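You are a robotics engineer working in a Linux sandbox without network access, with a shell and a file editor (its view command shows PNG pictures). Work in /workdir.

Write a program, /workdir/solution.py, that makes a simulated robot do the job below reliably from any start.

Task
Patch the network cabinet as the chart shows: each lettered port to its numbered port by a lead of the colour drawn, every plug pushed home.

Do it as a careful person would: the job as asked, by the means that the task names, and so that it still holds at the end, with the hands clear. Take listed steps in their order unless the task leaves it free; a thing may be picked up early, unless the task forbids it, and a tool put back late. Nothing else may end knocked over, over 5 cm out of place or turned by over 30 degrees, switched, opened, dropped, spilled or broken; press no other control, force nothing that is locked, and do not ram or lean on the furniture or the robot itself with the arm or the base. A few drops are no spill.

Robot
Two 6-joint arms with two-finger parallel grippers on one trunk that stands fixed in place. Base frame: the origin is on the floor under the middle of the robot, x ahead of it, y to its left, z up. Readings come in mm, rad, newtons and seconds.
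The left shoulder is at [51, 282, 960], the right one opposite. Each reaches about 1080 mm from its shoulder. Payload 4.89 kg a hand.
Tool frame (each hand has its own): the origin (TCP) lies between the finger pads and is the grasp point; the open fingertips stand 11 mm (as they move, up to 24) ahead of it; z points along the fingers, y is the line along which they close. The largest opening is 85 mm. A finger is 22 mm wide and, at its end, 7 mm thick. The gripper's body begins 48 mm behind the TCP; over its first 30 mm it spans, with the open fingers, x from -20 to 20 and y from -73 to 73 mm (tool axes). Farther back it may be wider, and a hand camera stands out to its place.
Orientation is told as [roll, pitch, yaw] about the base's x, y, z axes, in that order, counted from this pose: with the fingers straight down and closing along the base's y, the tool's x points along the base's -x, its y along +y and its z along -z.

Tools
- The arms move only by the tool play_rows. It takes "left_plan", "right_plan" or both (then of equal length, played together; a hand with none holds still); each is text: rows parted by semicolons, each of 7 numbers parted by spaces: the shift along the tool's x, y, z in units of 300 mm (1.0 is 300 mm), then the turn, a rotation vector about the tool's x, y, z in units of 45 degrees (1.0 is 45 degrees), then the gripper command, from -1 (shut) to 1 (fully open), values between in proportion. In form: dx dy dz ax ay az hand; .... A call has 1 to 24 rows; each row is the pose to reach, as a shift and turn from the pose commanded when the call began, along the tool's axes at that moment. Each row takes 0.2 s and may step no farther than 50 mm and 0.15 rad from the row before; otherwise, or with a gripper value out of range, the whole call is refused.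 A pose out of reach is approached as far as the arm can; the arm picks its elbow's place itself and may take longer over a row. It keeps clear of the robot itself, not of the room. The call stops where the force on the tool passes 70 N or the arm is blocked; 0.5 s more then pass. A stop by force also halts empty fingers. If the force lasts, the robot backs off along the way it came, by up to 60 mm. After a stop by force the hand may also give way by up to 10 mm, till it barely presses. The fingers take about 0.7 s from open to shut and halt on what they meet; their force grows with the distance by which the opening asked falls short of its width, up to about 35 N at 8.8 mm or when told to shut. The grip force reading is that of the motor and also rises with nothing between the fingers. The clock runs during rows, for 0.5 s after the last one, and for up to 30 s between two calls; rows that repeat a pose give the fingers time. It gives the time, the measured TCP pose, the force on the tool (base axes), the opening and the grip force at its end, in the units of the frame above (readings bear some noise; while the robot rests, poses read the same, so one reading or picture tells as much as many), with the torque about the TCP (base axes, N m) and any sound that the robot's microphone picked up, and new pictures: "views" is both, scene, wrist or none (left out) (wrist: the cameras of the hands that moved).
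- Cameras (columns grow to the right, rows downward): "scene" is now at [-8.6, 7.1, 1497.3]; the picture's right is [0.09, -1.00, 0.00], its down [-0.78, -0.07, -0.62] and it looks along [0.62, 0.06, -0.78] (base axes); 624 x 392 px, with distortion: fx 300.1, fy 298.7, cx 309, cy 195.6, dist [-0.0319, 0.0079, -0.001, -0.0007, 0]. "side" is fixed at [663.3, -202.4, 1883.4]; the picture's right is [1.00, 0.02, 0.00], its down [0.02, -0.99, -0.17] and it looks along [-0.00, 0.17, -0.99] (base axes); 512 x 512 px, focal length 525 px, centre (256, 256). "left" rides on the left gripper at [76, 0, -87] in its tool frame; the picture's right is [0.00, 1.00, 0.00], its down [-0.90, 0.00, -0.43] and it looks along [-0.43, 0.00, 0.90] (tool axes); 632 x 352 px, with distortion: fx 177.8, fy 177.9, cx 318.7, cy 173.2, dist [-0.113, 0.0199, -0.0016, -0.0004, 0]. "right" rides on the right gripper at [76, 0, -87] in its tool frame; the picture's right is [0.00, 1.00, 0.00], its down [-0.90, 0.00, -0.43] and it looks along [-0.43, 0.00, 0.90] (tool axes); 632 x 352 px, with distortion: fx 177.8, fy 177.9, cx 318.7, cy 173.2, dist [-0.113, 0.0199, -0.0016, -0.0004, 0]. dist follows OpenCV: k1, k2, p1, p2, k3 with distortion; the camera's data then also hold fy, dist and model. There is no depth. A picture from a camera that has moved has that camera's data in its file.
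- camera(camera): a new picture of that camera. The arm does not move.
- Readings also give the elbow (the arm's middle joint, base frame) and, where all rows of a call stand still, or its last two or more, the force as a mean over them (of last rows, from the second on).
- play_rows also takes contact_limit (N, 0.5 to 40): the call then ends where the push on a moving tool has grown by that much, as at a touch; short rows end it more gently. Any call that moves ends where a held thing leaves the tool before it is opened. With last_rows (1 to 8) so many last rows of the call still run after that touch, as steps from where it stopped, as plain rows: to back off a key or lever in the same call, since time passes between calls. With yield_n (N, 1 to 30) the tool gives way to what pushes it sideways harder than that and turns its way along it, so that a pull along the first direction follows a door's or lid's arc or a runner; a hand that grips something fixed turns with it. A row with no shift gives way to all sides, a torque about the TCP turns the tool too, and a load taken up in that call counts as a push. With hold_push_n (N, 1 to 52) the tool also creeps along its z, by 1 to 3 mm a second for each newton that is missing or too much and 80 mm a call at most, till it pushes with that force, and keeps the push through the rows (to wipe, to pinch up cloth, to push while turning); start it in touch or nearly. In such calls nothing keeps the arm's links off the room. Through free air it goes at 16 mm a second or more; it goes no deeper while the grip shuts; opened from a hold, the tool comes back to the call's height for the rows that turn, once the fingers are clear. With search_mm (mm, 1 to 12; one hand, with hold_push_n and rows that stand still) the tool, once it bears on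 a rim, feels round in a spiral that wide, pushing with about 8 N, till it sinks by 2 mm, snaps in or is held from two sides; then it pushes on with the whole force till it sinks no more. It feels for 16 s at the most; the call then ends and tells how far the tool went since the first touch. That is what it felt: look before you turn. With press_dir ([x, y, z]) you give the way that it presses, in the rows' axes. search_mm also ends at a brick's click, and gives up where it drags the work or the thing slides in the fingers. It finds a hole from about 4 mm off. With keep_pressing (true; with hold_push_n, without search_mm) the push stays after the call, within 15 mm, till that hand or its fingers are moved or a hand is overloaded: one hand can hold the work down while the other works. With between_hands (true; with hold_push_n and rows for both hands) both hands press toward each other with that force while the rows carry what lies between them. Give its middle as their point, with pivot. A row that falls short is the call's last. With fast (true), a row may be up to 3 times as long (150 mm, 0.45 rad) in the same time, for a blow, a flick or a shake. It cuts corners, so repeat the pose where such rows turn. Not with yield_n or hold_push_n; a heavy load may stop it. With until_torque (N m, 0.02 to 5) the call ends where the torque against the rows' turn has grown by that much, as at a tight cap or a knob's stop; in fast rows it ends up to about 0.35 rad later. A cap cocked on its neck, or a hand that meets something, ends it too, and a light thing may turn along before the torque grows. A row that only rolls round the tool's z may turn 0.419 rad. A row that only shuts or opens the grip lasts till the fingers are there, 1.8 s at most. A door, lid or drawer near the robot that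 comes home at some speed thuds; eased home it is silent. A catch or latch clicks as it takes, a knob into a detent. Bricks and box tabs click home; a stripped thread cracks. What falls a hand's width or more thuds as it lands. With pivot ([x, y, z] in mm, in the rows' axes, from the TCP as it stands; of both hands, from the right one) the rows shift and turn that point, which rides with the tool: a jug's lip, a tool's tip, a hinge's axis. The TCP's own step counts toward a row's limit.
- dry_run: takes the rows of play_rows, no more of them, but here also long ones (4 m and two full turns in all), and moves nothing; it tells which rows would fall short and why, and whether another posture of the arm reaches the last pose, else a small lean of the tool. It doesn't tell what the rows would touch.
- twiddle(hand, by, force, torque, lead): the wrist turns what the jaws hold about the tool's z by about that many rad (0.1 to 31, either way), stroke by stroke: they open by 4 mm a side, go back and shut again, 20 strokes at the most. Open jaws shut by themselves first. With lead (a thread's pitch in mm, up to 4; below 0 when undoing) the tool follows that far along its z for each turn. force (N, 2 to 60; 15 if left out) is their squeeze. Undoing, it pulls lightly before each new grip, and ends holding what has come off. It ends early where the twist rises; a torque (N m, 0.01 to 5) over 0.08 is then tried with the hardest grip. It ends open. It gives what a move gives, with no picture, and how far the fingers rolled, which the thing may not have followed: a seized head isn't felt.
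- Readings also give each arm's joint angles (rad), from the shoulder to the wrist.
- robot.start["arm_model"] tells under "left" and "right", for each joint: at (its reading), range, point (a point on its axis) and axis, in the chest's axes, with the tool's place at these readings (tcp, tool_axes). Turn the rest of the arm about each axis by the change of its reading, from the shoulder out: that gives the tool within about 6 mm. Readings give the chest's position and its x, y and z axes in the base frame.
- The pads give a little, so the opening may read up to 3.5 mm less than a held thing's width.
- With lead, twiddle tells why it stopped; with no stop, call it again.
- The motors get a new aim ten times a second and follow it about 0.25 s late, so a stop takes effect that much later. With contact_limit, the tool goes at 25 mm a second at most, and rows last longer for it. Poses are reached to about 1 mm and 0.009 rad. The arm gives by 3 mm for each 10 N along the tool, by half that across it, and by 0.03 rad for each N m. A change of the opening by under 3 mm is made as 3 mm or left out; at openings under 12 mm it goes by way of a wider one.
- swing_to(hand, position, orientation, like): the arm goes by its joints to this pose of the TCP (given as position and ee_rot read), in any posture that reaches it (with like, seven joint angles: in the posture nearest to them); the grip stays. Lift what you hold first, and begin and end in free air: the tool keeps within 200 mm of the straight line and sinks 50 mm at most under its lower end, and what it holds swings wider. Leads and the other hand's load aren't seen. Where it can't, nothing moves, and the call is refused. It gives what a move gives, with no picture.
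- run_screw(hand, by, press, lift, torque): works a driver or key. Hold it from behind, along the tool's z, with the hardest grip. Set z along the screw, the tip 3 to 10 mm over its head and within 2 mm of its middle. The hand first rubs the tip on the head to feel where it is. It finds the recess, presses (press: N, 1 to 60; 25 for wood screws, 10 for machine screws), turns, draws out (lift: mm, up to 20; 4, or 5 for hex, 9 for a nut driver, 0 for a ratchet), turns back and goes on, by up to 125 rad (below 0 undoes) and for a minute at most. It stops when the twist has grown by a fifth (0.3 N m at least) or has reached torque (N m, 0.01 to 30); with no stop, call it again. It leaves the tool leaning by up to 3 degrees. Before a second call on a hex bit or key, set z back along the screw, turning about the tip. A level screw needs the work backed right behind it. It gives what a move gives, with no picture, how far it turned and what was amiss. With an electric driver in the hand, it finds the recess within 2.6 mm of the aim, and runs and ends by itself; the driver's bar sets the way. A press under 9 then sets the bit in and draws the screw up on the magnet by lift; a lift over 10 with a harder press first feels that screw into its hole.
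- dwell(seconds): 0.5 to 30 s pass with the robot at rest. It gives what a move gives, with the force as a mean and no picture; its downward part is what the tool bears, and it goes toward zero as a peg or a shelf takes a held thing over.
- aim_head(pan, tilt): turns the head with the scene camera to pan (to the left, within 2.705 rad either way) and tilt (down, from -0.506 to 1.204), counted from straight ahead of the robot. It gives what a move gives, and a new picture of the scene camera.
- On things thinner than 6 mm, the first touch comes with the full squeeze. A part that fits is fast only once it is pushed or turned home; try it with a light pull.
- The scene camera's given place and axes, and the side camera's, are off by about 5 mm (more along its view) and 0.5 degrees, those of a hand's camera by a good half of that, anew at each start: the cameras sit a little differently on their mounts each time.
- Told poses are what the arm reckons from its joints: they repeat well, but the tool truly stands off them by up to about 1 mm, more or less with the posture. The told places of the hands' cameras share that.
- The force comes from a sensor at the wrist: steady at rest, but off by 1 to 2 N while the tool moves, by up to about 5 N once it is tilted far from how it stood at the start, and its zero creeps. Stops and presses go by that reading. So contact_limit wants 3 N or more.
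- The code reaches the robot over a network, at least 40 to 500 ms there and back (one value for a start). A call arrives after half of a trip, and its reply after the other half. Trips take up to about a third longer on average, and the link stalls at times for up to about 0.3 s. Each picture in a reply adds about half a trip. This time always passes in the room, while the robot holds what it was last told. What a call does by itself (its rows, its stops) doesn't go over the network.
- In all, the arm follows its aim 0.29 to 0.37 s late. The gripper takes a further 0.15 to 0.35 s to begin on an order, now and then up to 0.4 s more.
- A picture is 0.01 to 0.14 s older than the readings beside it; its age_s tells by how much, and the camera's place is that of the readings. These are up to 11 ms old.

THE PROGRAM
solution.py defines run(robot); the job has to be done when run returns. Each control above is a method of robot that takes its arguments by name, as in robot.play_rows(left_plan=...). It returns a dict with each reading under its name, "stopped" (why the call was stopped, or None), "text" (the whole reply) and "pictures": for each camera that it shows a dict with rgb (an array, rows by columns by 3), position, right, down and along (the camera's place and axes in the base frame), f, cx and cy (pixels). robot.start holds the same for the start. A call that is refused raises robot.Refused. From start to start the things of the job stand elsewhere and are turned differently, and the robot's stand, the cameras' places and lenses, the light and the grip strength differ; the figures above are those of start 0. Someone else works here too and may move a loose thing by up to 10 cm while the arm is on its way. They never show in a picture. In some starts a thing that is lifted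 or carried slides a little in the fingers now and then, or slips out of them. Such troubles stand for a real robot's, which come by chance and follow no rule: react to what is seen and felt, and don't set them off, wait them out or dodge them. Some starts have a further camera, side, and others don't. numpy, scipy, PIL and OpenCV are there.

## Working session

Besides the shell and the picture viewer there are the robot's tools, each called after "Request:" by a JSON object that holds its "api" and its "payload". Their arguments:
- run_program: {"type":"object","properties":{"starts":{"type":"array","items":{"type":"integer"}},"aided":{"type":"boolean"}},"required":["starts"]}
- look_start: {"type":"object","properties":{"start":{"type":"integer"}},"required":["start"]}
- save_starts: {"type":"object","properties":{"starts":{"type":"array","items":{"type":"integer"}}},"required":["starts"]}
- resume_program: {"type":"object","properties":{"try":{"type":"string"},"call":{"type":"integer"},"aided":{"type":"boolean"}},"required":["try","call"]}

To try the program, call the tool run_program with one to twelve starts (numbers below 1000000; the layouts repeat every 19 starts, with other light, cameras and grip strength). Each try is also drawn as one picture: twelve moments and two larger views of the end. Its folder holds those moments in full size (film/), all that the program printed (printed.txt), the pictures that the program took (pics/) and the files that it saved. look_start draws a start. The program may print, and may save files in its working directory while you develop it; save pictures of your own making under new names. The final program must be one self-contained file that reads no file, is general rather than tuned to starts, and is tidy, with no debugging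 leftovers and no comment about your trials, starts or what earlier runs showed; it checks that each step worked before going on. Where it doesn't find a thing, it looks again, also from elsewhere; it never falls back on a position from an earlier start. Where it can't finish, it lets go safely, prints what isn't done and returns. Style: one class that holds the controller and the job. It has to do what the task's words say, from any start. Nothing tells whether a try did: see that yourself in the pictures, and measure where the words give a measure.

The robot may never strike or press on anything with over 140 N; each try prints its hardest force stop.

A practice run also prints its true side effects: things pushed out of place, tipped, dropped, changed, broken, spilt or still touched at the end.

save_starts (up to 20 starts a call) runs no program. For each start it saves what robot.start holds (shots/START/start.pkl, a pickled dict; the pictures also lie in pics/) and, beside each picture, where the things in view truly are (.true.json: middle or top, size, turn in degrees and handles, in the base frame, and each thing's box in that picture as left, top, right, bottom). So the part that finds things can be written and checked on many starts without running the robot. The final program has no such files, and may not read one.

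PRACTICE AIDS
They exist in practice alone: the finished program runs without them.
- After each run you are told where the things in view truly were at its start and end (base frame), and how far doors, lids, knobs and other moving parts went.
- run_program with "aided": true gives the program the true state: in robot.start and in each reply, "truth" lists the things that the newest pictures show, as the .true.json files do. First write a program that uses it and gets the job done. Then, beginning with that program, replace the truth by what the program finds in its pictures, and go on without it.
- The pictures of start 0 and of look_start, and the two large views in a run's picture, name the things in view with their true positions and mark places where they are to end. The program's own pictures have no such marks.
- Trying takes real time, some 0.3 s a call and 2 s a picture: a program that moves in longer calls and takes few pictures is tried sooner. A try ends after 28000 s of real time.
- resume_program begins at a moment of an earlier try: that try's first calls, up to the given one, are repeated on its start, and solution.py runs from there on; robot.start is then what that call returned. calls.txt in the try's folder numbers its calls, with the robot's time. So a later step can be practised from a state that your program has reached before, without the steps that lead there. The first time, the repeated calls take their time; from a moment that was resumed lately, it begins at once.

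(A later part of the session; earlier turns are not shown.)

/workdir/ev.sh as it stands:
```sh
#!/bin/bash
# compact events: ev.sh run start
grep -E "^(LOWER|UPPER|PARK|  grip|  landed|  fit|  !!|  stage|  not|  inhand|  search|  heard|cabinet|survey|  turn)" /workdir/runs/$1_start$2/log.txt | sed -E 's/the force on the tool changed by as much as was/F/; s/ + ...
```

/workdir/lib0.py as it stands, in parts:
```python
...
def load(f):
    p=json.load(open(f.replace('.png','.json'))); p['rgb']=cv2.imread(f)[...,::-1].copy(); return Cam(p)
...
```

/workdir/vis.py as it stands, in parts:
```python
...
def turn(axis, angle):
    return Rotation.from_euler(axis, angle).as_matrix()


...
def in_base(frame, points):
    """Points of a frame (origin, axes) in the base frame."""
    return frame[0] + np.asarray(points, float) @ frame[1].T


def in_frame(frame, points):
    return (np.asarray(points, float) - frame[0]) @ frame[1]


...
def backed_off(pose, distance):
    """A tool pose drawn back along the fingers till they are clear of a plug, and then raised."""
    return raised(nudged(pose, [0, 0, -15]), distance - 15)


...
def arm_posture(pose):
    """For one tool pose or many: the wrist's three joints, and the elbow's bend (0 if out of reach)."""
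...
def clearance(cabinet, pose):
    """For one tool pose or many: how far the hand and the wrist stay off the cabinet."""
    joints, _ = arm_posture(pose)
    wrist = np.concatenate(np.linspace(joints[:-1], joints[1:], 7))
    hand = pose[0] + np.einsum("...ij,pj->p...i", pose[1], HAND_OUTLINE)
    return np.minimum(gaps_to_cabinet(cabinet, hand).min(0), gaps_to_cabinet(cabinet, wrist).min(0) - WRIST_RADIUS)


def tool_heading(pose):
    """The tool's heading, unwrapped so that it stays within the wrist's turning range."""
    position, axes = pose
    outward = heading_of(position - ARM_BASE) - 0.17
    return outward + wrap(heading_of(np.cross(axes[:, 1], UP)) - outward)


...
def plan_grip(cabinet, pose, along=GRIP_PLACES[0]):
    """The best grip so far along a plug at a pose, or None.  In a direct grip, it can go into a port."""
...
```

```bash
cd /workdir; sed -i 's/|  turn)/|  mate |  tip|  snag)/' ev.sh; for s in 20 21 23 24 28 32 35 37; do echo "== $s $(grep survey runs/011_start$s/log.txt | cut -c1-20) $(grep plan runs/011_start$s/log.txt | tr -d ' ')"; W=300 ./ev.sh 011 $s | tail -n +2; grep cand runs/011_start$s/log.txt | tail -2 | tr -s ' '; done
```

```text
== 20 survey 5 [4 4 4 4] [ plan[(2,1),(1,1),(3,-1),(0,1),(4,-1),(5,-1),(6,-1),(7,-1)]
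LOWER 0 36.0; fit [78.3 -215.5 5.6] [-0.05 -0.01 1.41] 0.29; !! None at [63 -227 88.]; grip 37.7 a-38 skew 0.75 l-0.35 F sh64.1 c0.0;
LOWER 1 51.6; fit [77.4 -216.2 7.2] [-0 -0.01 1.42] 0.29; grip 13.9 a-22 l-0.22 F sh1 c0.0; stage -1 [-65 40.];

 cand [-63. 66.] 0.99 side -1.0 (True, 0.0, 0.0) True
 cand [-60. 9.] 1.0 side 1.0 (True, 0.0, 0.0) True
== 21 survey 6 [4 4 4 4] [ plan[(1,-1),(2,-1),(3,-1),(4,-1),(5,-1),(0,1),(6,-1),(7,-1)]
LOWER 0 39.7; fit [194.7 -220.1 5 ] [0.01 -0.04 1.97] 0.13; grip 15.2 a-4 skew 0.5 l-0.27 F sh-0.5 c0.0; stage -1 [-65 -40.]; mate 18 -36; !! F at [-66 -15 35.];

 cand [-66. -14.] 0.97 side -1.0 (True, 0.0, 0.0) True
 cand [-52. -75.] 0.95 side 1.0 (True, 0.0, 0.0) True
== 23 survey 11 [4 4 4 4]  plan[(1,-1),(2,-1),(0,1),(3,-1),(4,-1),(5,-1),(6,-1),(7,-1)]
LOWER 0 74.0; fit [204.5 -250 7 ] [0.02 -0.01 1.16] 0.14; grip 25.6 a-4 skew 0.25 l-0.54 F sh6.9 c0.0; !! the arm was blocked (forearm on something outsid at [204 -241 36.];
LOWER 1 95.5; fit [204.5 -250 6.9] [-0.03 -0.02 1.16] 0.13; grip 14.4 a6 skew 0.25 l-0.51 F sh-0 c0.0; stage -1 [-65 0.]; mate 21 -35; !! F at [-56 25 41.];

 cand [-61. 26.] 0.96 side -1.0 (True, 0.0, 0.0) True
 cand [-48. -34.] 0.96 side 1.0 (True, 0.0, 0.0) True
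== 24 survey 6 [4 4 4 4] [ plan[(1,-1),(2,-1),(3,-1),(4,-1),(5,-1),(0,1),(6,-1),(7,-1)]
LOWER 0 38.6; fit [244.6 -189.2 4.9] [0.03 -0.02 1.07] 0.18; grip 14.7 a-4 l0.15 F sh-0.5 c0.0; stage -1 [-65 -40.]; mate 3 -30; !! F at [-72 -15 31.];

 cand [-63. -16.] 1.0 side -1.0 (True, 0.0, 0.0) True
 cand [-62. -68.] 0.98 side 1.0 (True, 0.0, 0.0) True
== 28 survey 6 [4 4 4 4] [ plan[(1,-1),(2,-1),(3,-1),(0,1),(4,-1),(5,-1),(6,-1),(7,-1)]
LOWER 0 48.5; fit [77.7 -238 7.2] [0 0 1.82] 0.18; grip 14.8 a-4 skew 0.25 l-0.4 F sh0.5 c0.0; stage -1 [-65 -0.]; !! F at [-68 25 45.];

 cand [-62. 35.] 0.9 side -1.0 (True, 0.0, 0.23) True
 cand [-50. 17.] 0.92 side 1.0 (True, 0.0, 0.35) True
== 32 survey 6 [4 4 4 4] [ plan[(2,1),(1,1),(0,1),(3,-1),(4,-1),(5,-1),(6,-1),(7,-1)]
LOWER 0 46.9; !! F at [176 -113 143.]; fit [215.9 -101.2 4.1] [-0 -0.06 1.83] 0.17; !! F at [176 -112 144.]; grip 20.5 a-4 l-0.08 F sh103.5 c0.0;
LOWER 1 69.4; !! F at [177 -113 143.]; fit [216 -101.2 4.6] [-0.02 -0.07 1.84] 0.16; !! F at [176 -113 144.]; grip 20.8 a6 l-0.12 F sh102.8 c0.0;
LOWER 2 101.7; fit [258.4 -90.8 6.1] [0 -0.01 1.83] 0.16; grip 14.5 a6 l0 F sh0.4 c0.0; stage 1 [-65 -0.]; mate 15 44;

 cand [-63. -26.] 0.97 side 1.0 (True, 0.0, 0.01) True
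 cand [-49. 41.] 0.99 side -1.0 (True, 0.0, 0.01) True
== 35 survey 5 [4 4 4 4] [ plan[(1,-1),(2,-1),(3,-1),(4,-1),(5,-1),(0,1),(6,-1),(7,-1)]
LOWER 0 37.2; fit [152.7 -209.7 7.3] [-0.02 -0 1.65] 0.17; grip 14.4 a-4 l-0.04 F sh-0.1 c0.0; stage -1 [-65 -40.]; mate 6 -31; !! F at [-68 -16 30.];

 cand [-61. -14.] 0.98 side -1.0 (True, 0.0, 0.0) True
 cand [-58. -71.] 0.99 side 1.0 (True, 0.0, 0.0) True
== 37 survey 6 [4 4 4 4] [ plan[(0,-1),(1,-1),(2,-1),(3,-1),(4,-1),(5,-1),(6,-1),(7,-1)]
LOWER 0 40.9; not there;
LOWER 1 62.1; not there;
LOWER 2 92.8;
LOWER 3 105.2; not there;

 cand [ 180. -199.] 0.99 side -1.0 (False, 1.69, 0.0) True
 cand [ 224. -187.] 1.0 side 1.0 None True
```

```bash
cd /workdir && grep -A12 "LOWER 0" runs/011_start20/log.txt | cut -c1-150; grep -B14 survey runs/011_start23/log.txt | cut -c1-400 | tr -s ' ' | tr '\n' ' '; grep -A8 "LOWER 0" runs/011_start37/log.txt | cut -c1-150;  grep -A14 "LOWER 0" runs/011_start28/log.txt | cut -c1-150; cat > t20.py <<'E'
from vis import *; import pickle
cab=pickle.load(open('runs/011_start23/cab.pkl','rb'))[0]
for a in (-4.,6.):
    g=plan_grip(cab,(in_base(cab,[204.5,-250,6]),cab[1]@turn('z',1.16)),a); J,b=arm_posture(g.pose); print(a,clearance(cab,g.pose),in_frame(cab,J).round(),b)
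cab=pickle.load(open('runs/011_start20/cab.pkl','rb'))[0]
for a in (-14.,-22.,-38.):
    g=plan_grip(cab,(in_base(cab,[78.3,-215.5,6]),cab[1]@turn('z',1.41)),a)
    if g: print(a,tool_heading(g.pose),tool_heading(backed_off(g.pose,60)),arm_posture(g.pose)[1],arm_posture(backed_off(g.pose,60))[1])
E
python3 t20.py
```

```text
LOWER 0 36.0
  pic #10 [  48. -187.  191.]
  cand [  77. -216.] 1.0 side -1.0 (False, 1.93, 0.0) True
  cand [ 121. -223.] 1.0 side 1.0 (False, 1.83, 0.06) True
  pic #11 [ -12. -217.   90.]
  pic #12 [  64. -227.   89.]
  fit [  78.3 -215.5    5.6] [-0.05 -0.01  1.41] 0.29
  !! stop None at [  63. -227.   88.] off [-7. -1.  2.] 49.0
  grip 37.7 along -38.0 skew 0.75 [-48.1  -0.   81.8] -0.35 False short 64.1 crowd 0.0
LOWER 1 51.6
  pic #13 [  47. -187.  192.]
  cand [  78. -216.] 1.0 side -1.0 (False, 1.94, 0.0) True
  cand [ 121. -223.] 1.0 side 1.0 (False, 1.83, 0.07) True
 pic #3 [-58. 1. 97.]  pic #4 [-74. 17. 101.] cabinet (array([-2.09, -3.81, -2.62]), 0.002, array([-0.33, 0.89, -6.86]))  pic #5 [-70. 243. 213.]  pic #6 [119. 236. 213.]  pic #7 [-67. 1. 212.]  pic #8 [ -70. -194. 211.]  pic #9 [ 129. -148. 207.]  pic #10 [195. -95. 211.]  pic #11 [177. 75. 213.]  pic #12 [ 27. 347. 214.]  pic #13 [-169. 135. 213.]  pic #14 [-168. -117. 213.]  pic #15 [ 17. -251. 192.] survey 11 [4 4 4 4] [(0, 63, 235), (0, 107, 236), (0, 205, -250), (0, 244, -267), (1, -71, -239), (1, -39, -267), (1, 161, 238), (1, 199, 215), (2, -85, 237), (2, -77, 131), (2, -43, 238), (2, -33, 132), (3, -150, -160), (3, -107, -151), (3, -11, -197), (3, 30, -208)] LOWER 0 40.9
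  pic #11 [ 154. -179.  191.]
  cand [ 181. -199.] 1.0 side -1.0 (False, 1.75, 0.03) True
  cand [ 224. -187.] 0.99 side 1.0 None True
  pic #12 [ 195. -172.  150.]
  pic #13 [ 170. -248.   81.]
  not there
LOWER 1 62.1
  pic #14 [ 153. -179.  191.]
LOWER 0 48.5
  pic #11 [  74. -191.  181.]
  cand [  78. -239.] 1.0 side -1.0 (False, 1.95, 0.0) True
  cand [ 121. -227.] 0.98 side 1.0 None True
  pic #12 [ 131. -190.  173.]
  pic #13 [  63. -230.   87.]
  fit [  77.7 -238.     7.2] [0.   0.   1.82] 0.18
  grip 14.8 along -4.0 skew 0.25 [-5.3  0.  29.3] -0.4 False short 0.5 crowd 0.0
  stage -1.0 [-65.  -0.]
  pic #14 [-68.  -1.  90.]
  !! stop the force on the tool changed by as much as was  at [-68.  25.  45.] off [ 0. -0. 17.] 128.7
  pic #15 [-102.   21.  213.]
  cand [-62.  35.] 0.9 side -1.0 (True, 0.0, 0.23) True
  cand [-50.  17.] 0.92 side 1.0 (True, 0.0, 0.35) True
-4.0 4.609002315463812 [[  60.  -76.  175.]
 [ 183.  -24.  175.]
 [ 216. -103.  227.]] 0.30399359555427935
6.0 5.919733353993337 [[  61.  -74.  183.]
 [ 185.  -22.  183.]
 [ 219. -102.  232.]] 0.32707286449059214
-22.0 3.10969553331026 3.10969553331026 0.2363871823804078 0.29121261385957503
-38.0 -2.423489773869326 -2.423489773869326 0.3075138449014457 0.3880984278732039
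```

```bash
cd /workdir && cat build.sh && cat src/p9_job.py
```

```text
#!/bin/bash
# build.sh [final | scenario-file]
cd /workdir; cat src/p[0-8]*.py > vis.py; cat src/p*.py | grep -v '# DEV$' > final.py; cat src/p*.py dev.py > devsol.py
if [ "$1" = final ]; then cp final.py solution.py; else cat devsol.py $1 > solution.py; fi


# ---------------------------------------------------------------- the controller and the job

class Patcher:
    def __init__(self, robot):
        self.robot = robot
        self.reading = robot.start
        self.aim = {hand: self.pose(hand) for hand in ("left", "right")}
        self.opening = {"left": WIDE, "right": WIDE}
        self.mount = np.zeros(6)
        self.cabinet = None
        self.links = []         # what the chart asks for, in the order of work
        self.filled = {}        # port: colour of the plug that is home in it
        self.loose = []         # the plugs that were last seen on the bench
        self.sites = []         # the poses in which plugs lay at first
        self.tried = []         # the places where the fingers have failed
        self.held = None        # the held plug's frame in the tool's
        self.on_side = False    # whether the held plug lay on its side
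        self.snags = self.tips = 0
        self.asides = []        # how far off the fingers' middle the camera has seen held plugs

    # ------------------------------------------------------------ moving and sensing

    def pose(self, hand="right"):
        angles = self.reading[hand + "_ee_rot"]
        return np.array(self.reading[hand + "_position"], float), turn("xyz", angles) @ TOOL_DOWN

    def force(self):
        return np.array(self.reading["right_force"], float) @ self.cabinet[1]

    def snapped(self):
        return "snap" in str(self.reading.get("heard"))

    def play(self, poses, hand="right", pressing=False, **options):
        """Play one call's rows and keep track of the commanded pose; False if they weren't finished."""
        position, axes = self.aim[hand]
        rows = [[*(p - position) @ axes / 300, *Rotation.from_matrix(axes.T @ a).as_rotvec() / (np.pi / 4),
                 self.opening[hand] / 42.5 - 1] for p, a in poses]
        plan = ";".join(" ".join(f"{value:.5f}" for value in row) for row in rows)
        try:
            self.reading = self.robot.play_rows(**{hand + "_plan": plan}, **options)
        except self.robot.Refused as refusal:
            print("A move was refused:", refusal)
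            return False
        measured, asked = self.pose(hand), poses[-1]
        if "left the tool" in str(self.reading["stopped"]):
            self.held = None
        if self.reading.get("heard") and not self.snapped(): log('  heard', self.reading["heard"])  # DEV
        if (self.reading["stopped"] or np.linalg.norm(measured[0] - asked[0]) > 20
                or angle_between(measured, asked) > 0.2):
            log('  !! stop', str(self.reading["stopped"]).split('): ')[-1][:48], 'at', self.cabinet and in_frame(self.cabinet, measured[0]).round(), 'off', (measured[0] - asked[0]).round(), self.reading["t"])  # DEV
            self.aim[hand] = measured
            return False
        self.aim[hand] = asked if pressing else between(asked, measured, 0.4)
        return True

    def move(self, *waypoints, step=48.0, hand="right", **options):
        poses = path_rows([self.aim[hand], *waypoints], step)
        while poses:
            poses = path_rows([self.aim[hand], poses[0]], min(1.5 * step, 48.0)) + poses[1:]
            if not self.play(poses[:24], hand, **options):
                return False
            poses = poses[24:]
        return True

    def set_opening(self, width):
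        self.opening["right"] = width
        self.play([self.aim["right"]])

    def look(self):
        _v = self.robot.camera(camera="right"); log('  pic', picname(), in_frame(self.cabinet, self.pose()[0]).round()); return make_view(_v["pictures"]["right"], self.mount)  # DEV
        return make_view(self.robot.camera(camera="right")["pictures"]["right"], self.mount)

    def height(self, pose):
        return pose[0][2] - self.cabinet[0][2]

    def lifted(self, pose, height):
        return raised(pose, max(height - self.height(pose), 0))

    def travel(self, target):
        """Go to a pose, by way of a height that is clear of the cabinet and its loops."""
        over = [self.lifted(pose, 200) for pose in (self.aim["right"], target)]
        way = [self.lifted(self.aim["right"], 130), *route(*over), self.lifted(target, 130), target]
        return self.move(*way)

    def look_at(self, spot, heading=None, distance=300.0):
        """A steep picture of a spot of the bench, in the cabinet's frame, from the side that the cabinet isn't on."""
        point = in_base(self.cabinet, [*spot[:2], 0])
        if heading is None:
            outward = heading_of(point - ARM_BASE)
            heading = outward + np.clip(wrap(heading_of(in_base(self.cabinet, [110, 0, 0]) - point) - outward), -2.6, 2.4)
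        axes = tool_axes(heading)
        pose = point - axes @ (CAMERA_SEAT + distance * np.array([-0.14, 0, 1])), axes
        self.opening["right"] = WIDE
        self.travel(within_reach(self.lifted(within_reach(pose, 0.45, point), 170)))
        return self.look()

    def withdraw(self):
        """Take the right hand up and out of the head's view of the bench."""
        self.opening["right"] = WIDE
        self.travel((np.array([480.0, -380.0, self.cabinet[0][2] + 400]), tool_axes(0.3)))

    # ------------------------------------------------------------ the chart and the cabinet

    def learn_chart(self):
        """Park the left arm out of the way, and read the chart till two pictures agree."""
        readings = [read_chart(make_view(self.robot.start["pictures"]["scene"]))]
        position, axes = self.pose("left")
        self.move((np.r_[position[:2], 1250], axes), hand="left")
        for park in ([340, 430, 1380], [420, 420, 1350], [280, 520, 1380]):
            self.move((np.array(park, float), axes), hand="left")
            for pan, tilt in ((0.6, 0.75), (0.8, 0.65), (0.45, 0.6), (0.2, 0.8), (-0.4, 0.7)):
                chart = read_chart(make_view(self.robot.aim_head(pan=pan, tilt=tilt)["pictures"]["scene"]))
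                log('chart', picname('scene'), park, pan, chart is not None, readings[0] is not None)  # DEV
                if chart and chart in readings:
                    return chart
                readings.append(chart)
        return next(filter(None, readings), None)

    def facing(self):
        return heading_of(self.cabinet[1][:, 0])

    def open_ports(self):
        return [port for port in range(len(PORTS)) if port not in self.filled]

    def face_views(self, rough, ports):
        """Four pictures of some ports, from the front and from both sides."""
        along, height = np.mean(PORTS[ports, 1]), 60 if self.filled else 0
        views = []
        self.opening["right"] = WIDE
        for camera, skew, lean in (([-150, 0, 190], 0, 0.1), ([-170, -70, 135], 0.5, 0.55),
                                   ([-170, 0, 125], 0, 0.6), ([-170, 70, 135], -0.5, 0.55)):
            axes = tool_axes(heading_of(rough[1][:, 0]) + skew, lean)
            pose = in_base(rough, np.add(camera, [0, along, height])) - axes @ CAMERA_SEAT, axes
            self.move(pose) if views else self.travel(pose)
            views.append(self.look())
        return views

    def measure_cabinet(self, rough):
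        """Refine a rough frame of the cabinet from its open ports; False if they aren't there."""
        ports = self.open_ports()
        fit = fit_cabinet(self.face_views(rough, ports), rough, ports, self.mount, 0.2 if self.links else 4.0)
        log('cabinet', fit and (in_frame(self.cabinet, fit[0][0]), round(heading_of(fit[0][1][:, 0]) - self.facing(), 3), fit[1][:3]))  # DEV
        if fit:
            self.cabinet, self.mount = fit
            dump('cab.pkl', fit)  # DEV
        return bool(fit)

    def locate_cabinet(self, views=()):
        """Find the cabinet in the given pictures, else in new ones from the head, and measure it."""
        bench = self.cabinet[0][2] if self.cabinet else USUAL_BENCH_HEIGHT
        for pan, tilt in ((0.1, 0.85), (0.4, 0.8), (-0.3, 0.8), (0.0, 0.6), (0.0, 1.0)):
            found = views and find_cabinet(views, bench)
            if found:
                rough = found[0], turn("z", found[1])
                self.cabinet = self.cabinet or rough
                if self.measure_cabinet(rough):
                    return True
            if self.cabinet:
                self.withdraw()
            views = [make_view(self.robot.aim_head(pan=pan, tilt=tilt)["pictures"]["scene"])]
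        return False

    def seated_plug(self, port):
        return in_base(self.cabinet, PORTS[port] + [HOME_DEPTH - NOSE[1, 0], 0, 0]), self.cabinet[1]

    def shows_plug(self, view, port):
        top = in_base(self.seated_plug(port), grid([-8, -2, 4], [-3, 3], [BOOT[1, 2]]))
        return sample(view.masks[self.filled[port]], project(view, top)).mean() > 0.5

    def check_cabinet(self, view):
        """Measure the cabinet anew if a picture doesn't show it where it was."""
        ports = self.open_ports()
        frame, agreeing = track_cabinet(view, self.cabinet, ports)
        slide = np.abs(in_frame(self.cabinet, in_base(frame, PORTS[ports])) - PORTS[ports]).max(0)
        plugs = sum(self.shows_plug(view, port) for port in self.filled)
        log('  track', agreeing, 'of', len(ports), 'plugs', plugs, slide[:2])  # DEV
        lost = agreeing + plugs < 0.5 * len(PORTS)
        if lost or slide[0] > 3.5 or slide[1] > 2.2:
            if not self.measure_cabinet(self.cabinet) and lost:
                self.locate_cabinet()

    # ------------------------------------------------------------ finding plugs

    def local(self, plug):
        return in_frame(self.cabinet, plug.pose[0])

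    def plugs_in(self, view, colour):
        """The loose plugs of a colour in a picture, leaving out those that are home in a port."""
        seated = [PORTS[port] + [[-34, -6, -5], [0, 6, 5]] for port in self.filled if self.filled[port] == colour]
        return [plug for plug in find_plugs(view, self.cabinet, colour)
                if not behind(view, self.cabinet, plug.pose[0], seated)]

    def all_plugs_in(self, view):
        return [plug for colour in range(len(COLOURS)) for plug in self.plugs_in(view, colour)]

    def survey(self, colours):
        """Look over the bench till it has shown a lead for each of the colours."""
        seen, needed = [], 2 * np.bincount(colours, minlength=len(COLOURS))
        for count, spot in enumerate(SURVEY_SPOTS):
            seen += self.all_plugs_in(self.look_at(spot))
            self.loose = confirmed(seen)
            if count >= 4 and all(sum(plug.colour == colour for plug in self.loose) >= number
                                  for colour, number in enumerate(needed)):
                break
        log('survey', count + 1, np.bincount([p.colour for p in self.loose], minlength=4), sorted((p.colour, *self.local(p)[:2].round().astype(int).tolist()) for p in self.loose))  # DEV

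    def look_beside(self, link, back, beside):
        """A picture of the bench in front of the cabinet, on the free side of a link's lower port."""
        return self.look_at((back, PORTS[link.lower, 1] + beside * link.side), self.facing(), 270.0)

    def inspect(self, link):
        """Bring the cabinet and the plugs round a link's landing zone up to date."""
        views = [self.look_beside(link, -100, beside) for beside in (150, 50)]
        self.check_cabinet(views[1])
        seen = confirmed([plug for view in views for plug in self.all_plugs_in(view)])
        self.loose = distinct([plug for plug in self.loose if not in_zone(self.local(plug), link, 30)
                               and all(np.linalg.norm(plug.pose[0] - new.pose[0]) > 25 for new in seen)] + seen)

    def tries_near(self, point, within):
        return sum(np.linalg.norm(point - place) < within for place in self.tried)

    def waiting(self):
        return [link for link in self.links if link.lower not in self.filled and link.upper not in self.filled]

    def ranked_plugs(self, link):
        """The loose plugs of a link's colour, the best to use for it first."""
        def cost(plug):
            grip = next(self.grips(plug), None)
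            return (leeway(self.local(plug), links) + (grip.cost if grip else 5.0)
                    + self.tries_near(plug.pose[0], 25))

        links = [link] + [other for other in self.waiting() if other is not link]
        return sorted((plug for plug in self.loose if plug.colour == link.colour), key=cost)

    def best_end(self, plug, side):
        """Look at a plug's lead and choose the end to lift it by, with the other end on that side."""
        def cost(end):
            grip = next(self.grips(end), None)
            log('  cand', self.local(end)[:2].round(), round(end.score, 2), 'side', end.side, grip and (grip.direct, round(grip.cost, 2), round(crowding([view], end.pose, grip), 2)), end is nearest or end is nearest.mate)  # DEV
            return ((8 * crowding([view], end.pose, grip) + 2 * grip.cost if grip else 8) + 4 * (1 - end.score)
                    + 3 * (end.side == -side) + 5 * (end is not nearest and end is not nearest.mate)
                    + 1.5 * self.tries_near(end.pose[0], 25))

        place, axes = plug.pose
        view = self.look_at(in_frame(self.cabinet, place - 70 * axes[:, 0]))
        found = [end for end in self.plugs_in(view, plug.colour) if np.linalg.norm(end.pose[0] - place) < 140]
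        self.loose = found + [other for other in self.loose
                              if other.colour != plug.colour or np.linalg.norm(other.pose[0] - place) > 135]
        for end in found:
            others = [other for other in found if other is not end]
            arrivals, end.side = follow_cable(view, self.cabinet, end.colour, end.pose, others)
            end.mate = others[np.argmax(arrivals)] if others else None
        nearest = min(found, key=lambda end: np.linalg.norm(end.pose[0] - place) - 50 * end.score, default=None)
        return min(found, key=cost, default=None)

    def mate_in(self, view, link, port):
        """The plug in a picture at the other end of the lead that runs to a port."""
        plugs = [plug for plug in self.plugs_in(view, link.colour)
                 if np.linalg.norm(self.local(plug) - PORTS[port]) < 380]
        arrivals, _ = follow_cable(view, self.cabinet, link.colour, self.seated_plug(port), plugs)
        costs = [min(-arrival, 30) + np.linalg.norm(plug.pose[0] - link.landed) / 10 + 20 * (1 - plug.score)
                 + 40 * any(same_plug(plug, other) for other in self.loose) for plug, arrival in zip(plugs, arrivals)]
        log('  mates', [(self.local(p)[:2].round().tolist(), round(heading_of(self.cabinet[1].T @ p.pose[1][:, 0]), 2), round(p.score, 2), round(max(a, -99), 1), round(c)) for p, a, c in zip(plugs, arrivals, costs) if c < 70])  # DEV
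< truncated lines 271-396 >
... place), 0.2)
                                                for place in places))

    def lift_lead(self):
        """Lift the held lead till it hangs free.  If it catches on a loop, draw it aside and let go."""
        start = self.aim["right"]
        if self.gently(*route(self.lifted(start, 150), self.lifted(start, CARRY_HEIGHT))):
            return True
        self.snags += 1
        x, y, _ = in_frame(self.cabinet, start[0])
        beside = y - PORTS[list(self.filled), 1]
        if self.holding() and x < 30 and any(abs(beside) < 240) and self.snags % 4:
            log('  snag')  # DEV
            position, axes = raised(start, 45 - self.height(start))
            self.move((position, axes), step=25, contact_limit=20)
            self.gently(within_reach((position + 70 * np.sign(beside.mean()) * self.cabinet[1][:, 1], axes)))
            self.put_down()
        return False

    def bring_lead(self, site):
        """Bring the held lead over a site on the bench, and lower it with its other plug beside it."""
        if not (self.holding() and self.lift_lead()):
            return False
        self.move(*route(self.aim["right"], self.holding_at(site, LAYING_PATH[0])), step=30)
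        return self.carry(site, *LAYING_PATH[1:])

    def tip_over(self):
        """Roll the hand so far that a plug that is held on its side falls flat, and let go."""
        upright, place = self.aim["right"], in_frame(self.cabinet, self.held_pose()[0])
        origin = in_base(self.cabinet, [*place[:2], 38])
        poses = [self.holding_at((origin, self.cabinet[1] @ turn("zy", [heading, -1.1])), [0, 0, 0])
                 for heading in (-np.pi / 2, np.pi / 2)]
        poses = sorted((pose for pose in poses if reaches(pose) and clearance(self.cabinet, pose) > 10),
                       key=lambda pose: angle_between(pose, upright))
        log('  tip', len(poses), self.tips)  # DEV
        if poses:
            self.move(self.lifted(upright, 60), poses[self.tips % len(poses)], contact_limit=12)
            self.tips += 1
            self.let_go()
            self.move(self.lifted(self.aim["right"], 150), self.lifted(upright, 200))

    def put_down(self):
        """Lower the held plug straight down till it rests on something, and let go."""
        if self.holding() and self.on_side:
            self.tip_over()
        if self.holding():
            self.move(raised(self.aim["right"], min(FINGERTIP + 4 - self.height(self.aim["right"]), 0)),
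                      step=10, contact_limit=5)
        self.let_go()

    def lay_lead(self, plug, site):
        """Lay the held lead on a site with its plugs apart, and note where it lies."""
        log('  stage', plug.side, in_frame(self.cabinet, site[0])[:2].round())  # DEV
        if self.bring_lead(site) or self.bring_lead(site):
            for other in self.plugs_in(self.look(), plug.colour)[::-1]:
                x, y, _ = in_frame(site, other.pose[0])
                if abs(x) < 80 and 15 < abs(y) < 100 and other.score > 0.6:
                    plug.side = np.sign(y)
                    log('  mate', round(x), round(y))  # DEV
            self.carry(site, [0, -25 * plug.side, 25])
        self.leave_lead(plug)

    def leave_lead(self, plug):
        if self.holding():
            place, axes = self.held_pose()
            plug.pose = np.r_[place[:2], self.cabinet[0][2] + 6], turn("z", heading_of(axes[:, 0]))
        self.loose += [plug, SimpleNamespace(**{**vars(plug), "pose": nudged(plug.pose, [0, 60 * plug.side, 0])})]
        self.put_down()

    def pick_up(self, plug):
        """Take a loose lead by a plug.  True if that is held so that it can go into a port."""
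        ready = self.take(plug)
        if self.holding():
            self.loose = [other for other in self.loose if other is not plug and other is not plug.mate]
        return ready

    def room_at(self, site, plug, links):
        """How far a plug's lead would lie from the other leads on a site; 0 if the site won't do."""
        lead = in_base(site, grid(np.linspace(-150, 25, 8), [-25 * plug.side, 40 * plug.side], [0]))
        ends = [nudged(site, [0, beside * plug.side, 6]) for beside in (-25, 40)]
        bench = np.vstack([in_base(first, grid([-70, 25], [-12, 12], [0])) for first in self.sites]
                          + [in_base(self.cabinet, grid([-120], [-150, 150], [0]))])
        bench = cv2.convexHull(bench[:, :2].astype(np.float32))
        if (any(in_zone(end, link, 10) for end in in_frame(self.cabinet, lead[-4:]) for link in links)
                or any(cv2.pointPolygonTest(bench, tuple(point[:2]), False) < 0 for point in lead[-8:])
                or gaps_to_cabinet(self.cabinet, lead).min() < 20
                or not all(grip and grip.direct for grip in (plan_grip(self.cabinet, end) for end in ends))):
            return 0.0
        taken = [(in_base(other.pose, grid(np.linspace(-160, 25, 12), [0], [0])), 0)
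                 for other in self.loose if other is not plug and other is not plug.mate]
        taken += [(in_base(self.cabinet, grid([-120, -80, -40], [PORTS[port, 1]], [0])), 70) for port in self.filled]
        gaps = [np.linalg.norm(lead[:, None] - points, axis=2).min() - sway for points, sway in taken]
        return np.clip(min(gaps, default=np.inf), 1.0, 60.0)

    def free_site(self, plug, links=()):
        """The roomiest site for a plug's lead outside the links' landing zones, and the room on it."""
        sites = [raised(site, -self.height(site)) for site in self.sites]
        sites += [nudged(self.cabinet, [-65, along, 0]) for along in range(-240, 241, 40)]
        rooms = [self.room_at(site, plug, links) for site in sites]
        return max(zip(sites, rooms), key=lambda pair: pair[1] * (1 - np.linalg.norm(pair[0][0] - ARM_BASE) / 4000))

    def clear_zone(self, link):
        """Move the leads that lie in a link's landing zone away, all but the one that it will use."""
        for _ in range(3):
            self.inspect(link)
            own = self.ranked_plugs(link)[:2]
            blocking = [plug for plug in self.loose if in_zone(self.local(plug), link)
                        and all(plug is not other for other in own) and self.tries_near(plug.pose[0], 25) < 2]
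            log('  zone', [(p.colour, *self.local(p)[:2].round().tolist()) for p in blocking])  # DEV
            plug = blocking and self.best_end(blocking[0], 0)
            site, room = self.free_site(plug, self.waiting()) if plug else (None, 0)
            if room < 15:
                return
            log('PARK', COLOURS[plug.colour], in_frame(self.cabinet, site[0]).round(), self.reading["t"])  # DEV
            self.pick_up(plug)
            if self.holding():
                self.lay_lead(plug, site)

    # ------------------------------------------------------------ plugging in

    def port_pose(self, port, shift):
        """The tool pose that has the held plug's tip at a port's mouth, plus a shift."""
        return self.holding_at(self.cabinet, PORTS[port] + shift - [NOSE[1, 0], 0, 0])

    def tip_offset(self, port):
        return in_frame(self.cabinet, in_base(self.held_pose(), [NOSE[1, 0], 0, 0])) - PORTS[port]

    def push(self, port, shift, rest):
        """Push the held plug on in small steps, giving way sideways.  True once it snaps home."""
        shift = np.array(shift, float)
        _l = []  # DEV
        for _ in range(30):
            self.move(self.port_pose(port, shift), step=3, pressing=True)
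            if not self.holding():
                return self.snapped()
            force, tip = self.force() - rest, self.tip_offset(port)
            _l.append(f'{tip[0]:.0f}:{-force[0]:.0f}')  # DEV
            on_rim = -force[0] > 10 and tip[0] < 3
            if self.snapped() or on_rim or -force[0] > 32 or tip[0] > HOME_DEPTH + 6:
                break
            shift += [np.interp(-force[0], [3, 12], [3.0, 1.5]), *np.clip(0.15 * force[1:], -0.5, 0.5)]
        log('  push', ' '.join(_l), tip.round(1), force.round(), self.snapped())  # DEV
        return self.snapped()

    def plug_in(self, port):
        """Put the held plug, which is just in front of a port, home in it; else draw it back."""
        aside = -np.clip(np.median(self.asides[-5:]), -2.5, 2.5)
        if self.move(self.port_pose(port, [-6, aside, 0]), step=8, contact_limit=10) and self.holding():
            rest = self.force()
            if self.push(port, [-2, aside, 0], rest):
                return True
            if self.holding() and -4 < self.tip_offset(port)[0] < 4:
                self.move(self.port_pose(port, [-2, aside, 0]))
                self.play([self.aim["right"]] * 2, hold_push_n=10, search_mm=5, press_dir=self.held[1][:, 0].tolist())
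                self.aim["right"] = self.pose()
                log('  search', self.holding() and self.tip_offset(port).round(1), self.reading.get("heard"))  # DEV
                if self.snapped() or (self.holding() and self.tip_offset(port)[0] > 3
                                      and self.push(port, self.tip_offset(port), rest)):
                    return True
        if self.holding():
            self.move(self.port_pose(port, self.tip_offset(port) * [0, 1, 1] - [25, 0, 0]), step=5)
        return False

    def seat(self, port, colour):
        """Plug the held plug in, and let go of it if it went home."""
        if not self.plug_in(port):
            return False
        self.filled[port] = colour
        if self.holding():
            self.move(self.port_pose(port, self.tip_offset(port)))
        self.let_go()
        return True

    # ------------------------------------------------------------ the job

    def beside(self, link, back, distance):
        """A site on the bench that faces the cabinet, so far to the free side of a link's lower port."""
        edge = max([PORTS[link.lower, 1] * link.side] + [PORTS[port, 1] * link.side - PITCH for port in self.filled])
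        return in_base(self.cabinet, [back, (edge + distance) * link.side, 0]), self.cabinet[1]

    def choose_plug(self, link):
        for attempt in range(5):
            if attempt == 3 or not self.ranked_plugs(link):
                self.survey([other.colour for other in self.waiting()])
            ranked = self.ranked_plugs(link)
            plug = ranked and self.best_end(ranked[0], link.side)
            if plug or not ranked:
                return plug
        return None

    def start_lead(self, link):
        """One go at putting a lead's first plug into the lower port."""
        self.clear_zone(link)
        plug = self.choose_plug(link)
        ready = plug and self.pick_up(plug)
        if not self.holding():
            return
        site = self.beside(link, -55, (75, 90, 75, 110)[link.landings % 4])
        link.landed = in_base(site, [0, 35 * link.side, 0])
        if ready and plug.side == link.side and self.bring_lead(site):
            if self.carry(site, [5, 0, PORTS[link.lower, 2]]) and self.carry(self.cabinet, PORTS[link.lower] - [47, 0, 0]):
                link.landings += 1
                view = self.look()
                kept, clear = self.grip_has_kept(view, link.colour), self.mate_is_clear(view, link)
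                if (kept or link.landings > 2) and (clear or link.landings > 4) and self.seat(link.lower, link.colour):
                    return
            self.carry(site, [0, 0, 60])
        self.lay_lead(plug, self.free_site(plug)[0])

    def finish_lead(self, link, attempt):
        """One go at putting the free plug of a half patched lead into its port."""
        done, port = (link.lower, link.upper) if link.lower in self.filled else (link.upper, link.lower)
        plug = self.find_mate(link, done)
        ready = plug and self.take(plug)
        if not self.holding():
            return
        if (self.gently(within_reach(self.lifted(self.aim["right"], 150))) and ready
                and self.carry(self.cabinet, [*PORTS[port, :2] - [70, 0], 145], PORTS[port] - [47, 0, 0])
                and (self.grip_has_kept(self.look(), link.colour) or attempt > 2) and self.seat(port, link.colour)):
            return
        site = self.beside(link, -70, (120, 145)[attempt % 2])
        link.landed = site[0]
        if self.holding():
            self.gently(within_reach(self.lifted(self.aim["right"], 160)))
            self.carry(site, [0, 0, 140], [0, 0, 30])
        self.put_down()

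    def is_done(self, link):
        return link.lower in self.filled and link.upper in self.filled

    def patch(self, link):
        for _ in range(12):
            if any(link is other for other in self.waiting()):
                log('LOWER', link.lower, COLOURS[link.colour], link.side, self.reading["t"])  # DEV
                self.start_lead(link)
        for attempt in range(8):
            if (link.lower in self.filled) != (link.upper in self.filled):
                log('UPPER', link.upper, self.reading["t"])  # DEV
                self.finish_lead(link, attempt)

    def check_plugs(self):
        """Strike out the ports that the pictures show to be open after all."""
        views = self.face_views(self.cabinet, list(self.filled))
        gaping = [spot_ports(view, self.cabinet, list(self.filled), 3) for view in views]
        log('check', [sum(self.shows_plug(v, p) for v in views) for p in sorted(self.filled)], [list(g) for g in gaping])  # DEV
        for port in list(self.filled):
            if (sum(port in spots for spots in gaping) > 1
                    and sum(self.shows_plug(view, port) for view in views) < len(views) - 1):
                del self.filled[port]

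    def work(self):
        chart = self.learn_chart()
        if not chart:
            print("Not done: the chart could not be read.")
            return
        pictures = self.robot.start["pictures"]
        if not self.locate_cabinet([make_view(pictures[name]) for name in ("scene", "right", "left")]):
            print("Not done: the cabinet could not be found.")
            return
        self.robot.aim_head(pan=0.0, tilt=0.85)  # DEV
        self.survey([colour for _, _, colour in chart])
        self.sites = [plug.pose for plug in self.loose]
        self.links = plan_links(chart, [(plug.colour, self.local(plug)) for plug in self.loose])
        log('plan', [(l.lower, l.side) for l in self.links])  # DEV
        for _ in range(2):
            for link in self.links:
                self.patch(link)
                if not self.is_done(link): break  # DEV
            if self.filled:
                self.check_plugs()
            break  # DEV
            if all(map(self.is_done, self.links)):
                break
        self.withdraw()
        for link in self.links:
            if not self.is_done(link):
                print(f"Not done: {LETTERS[link.upper - 8]} to {link.lower + 1} ({COLOURS[link.colour]}).")
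        print(len(self.filled), self.reading["t"])  # DEV


def run(robot):
    Patcher(robot).work()
```

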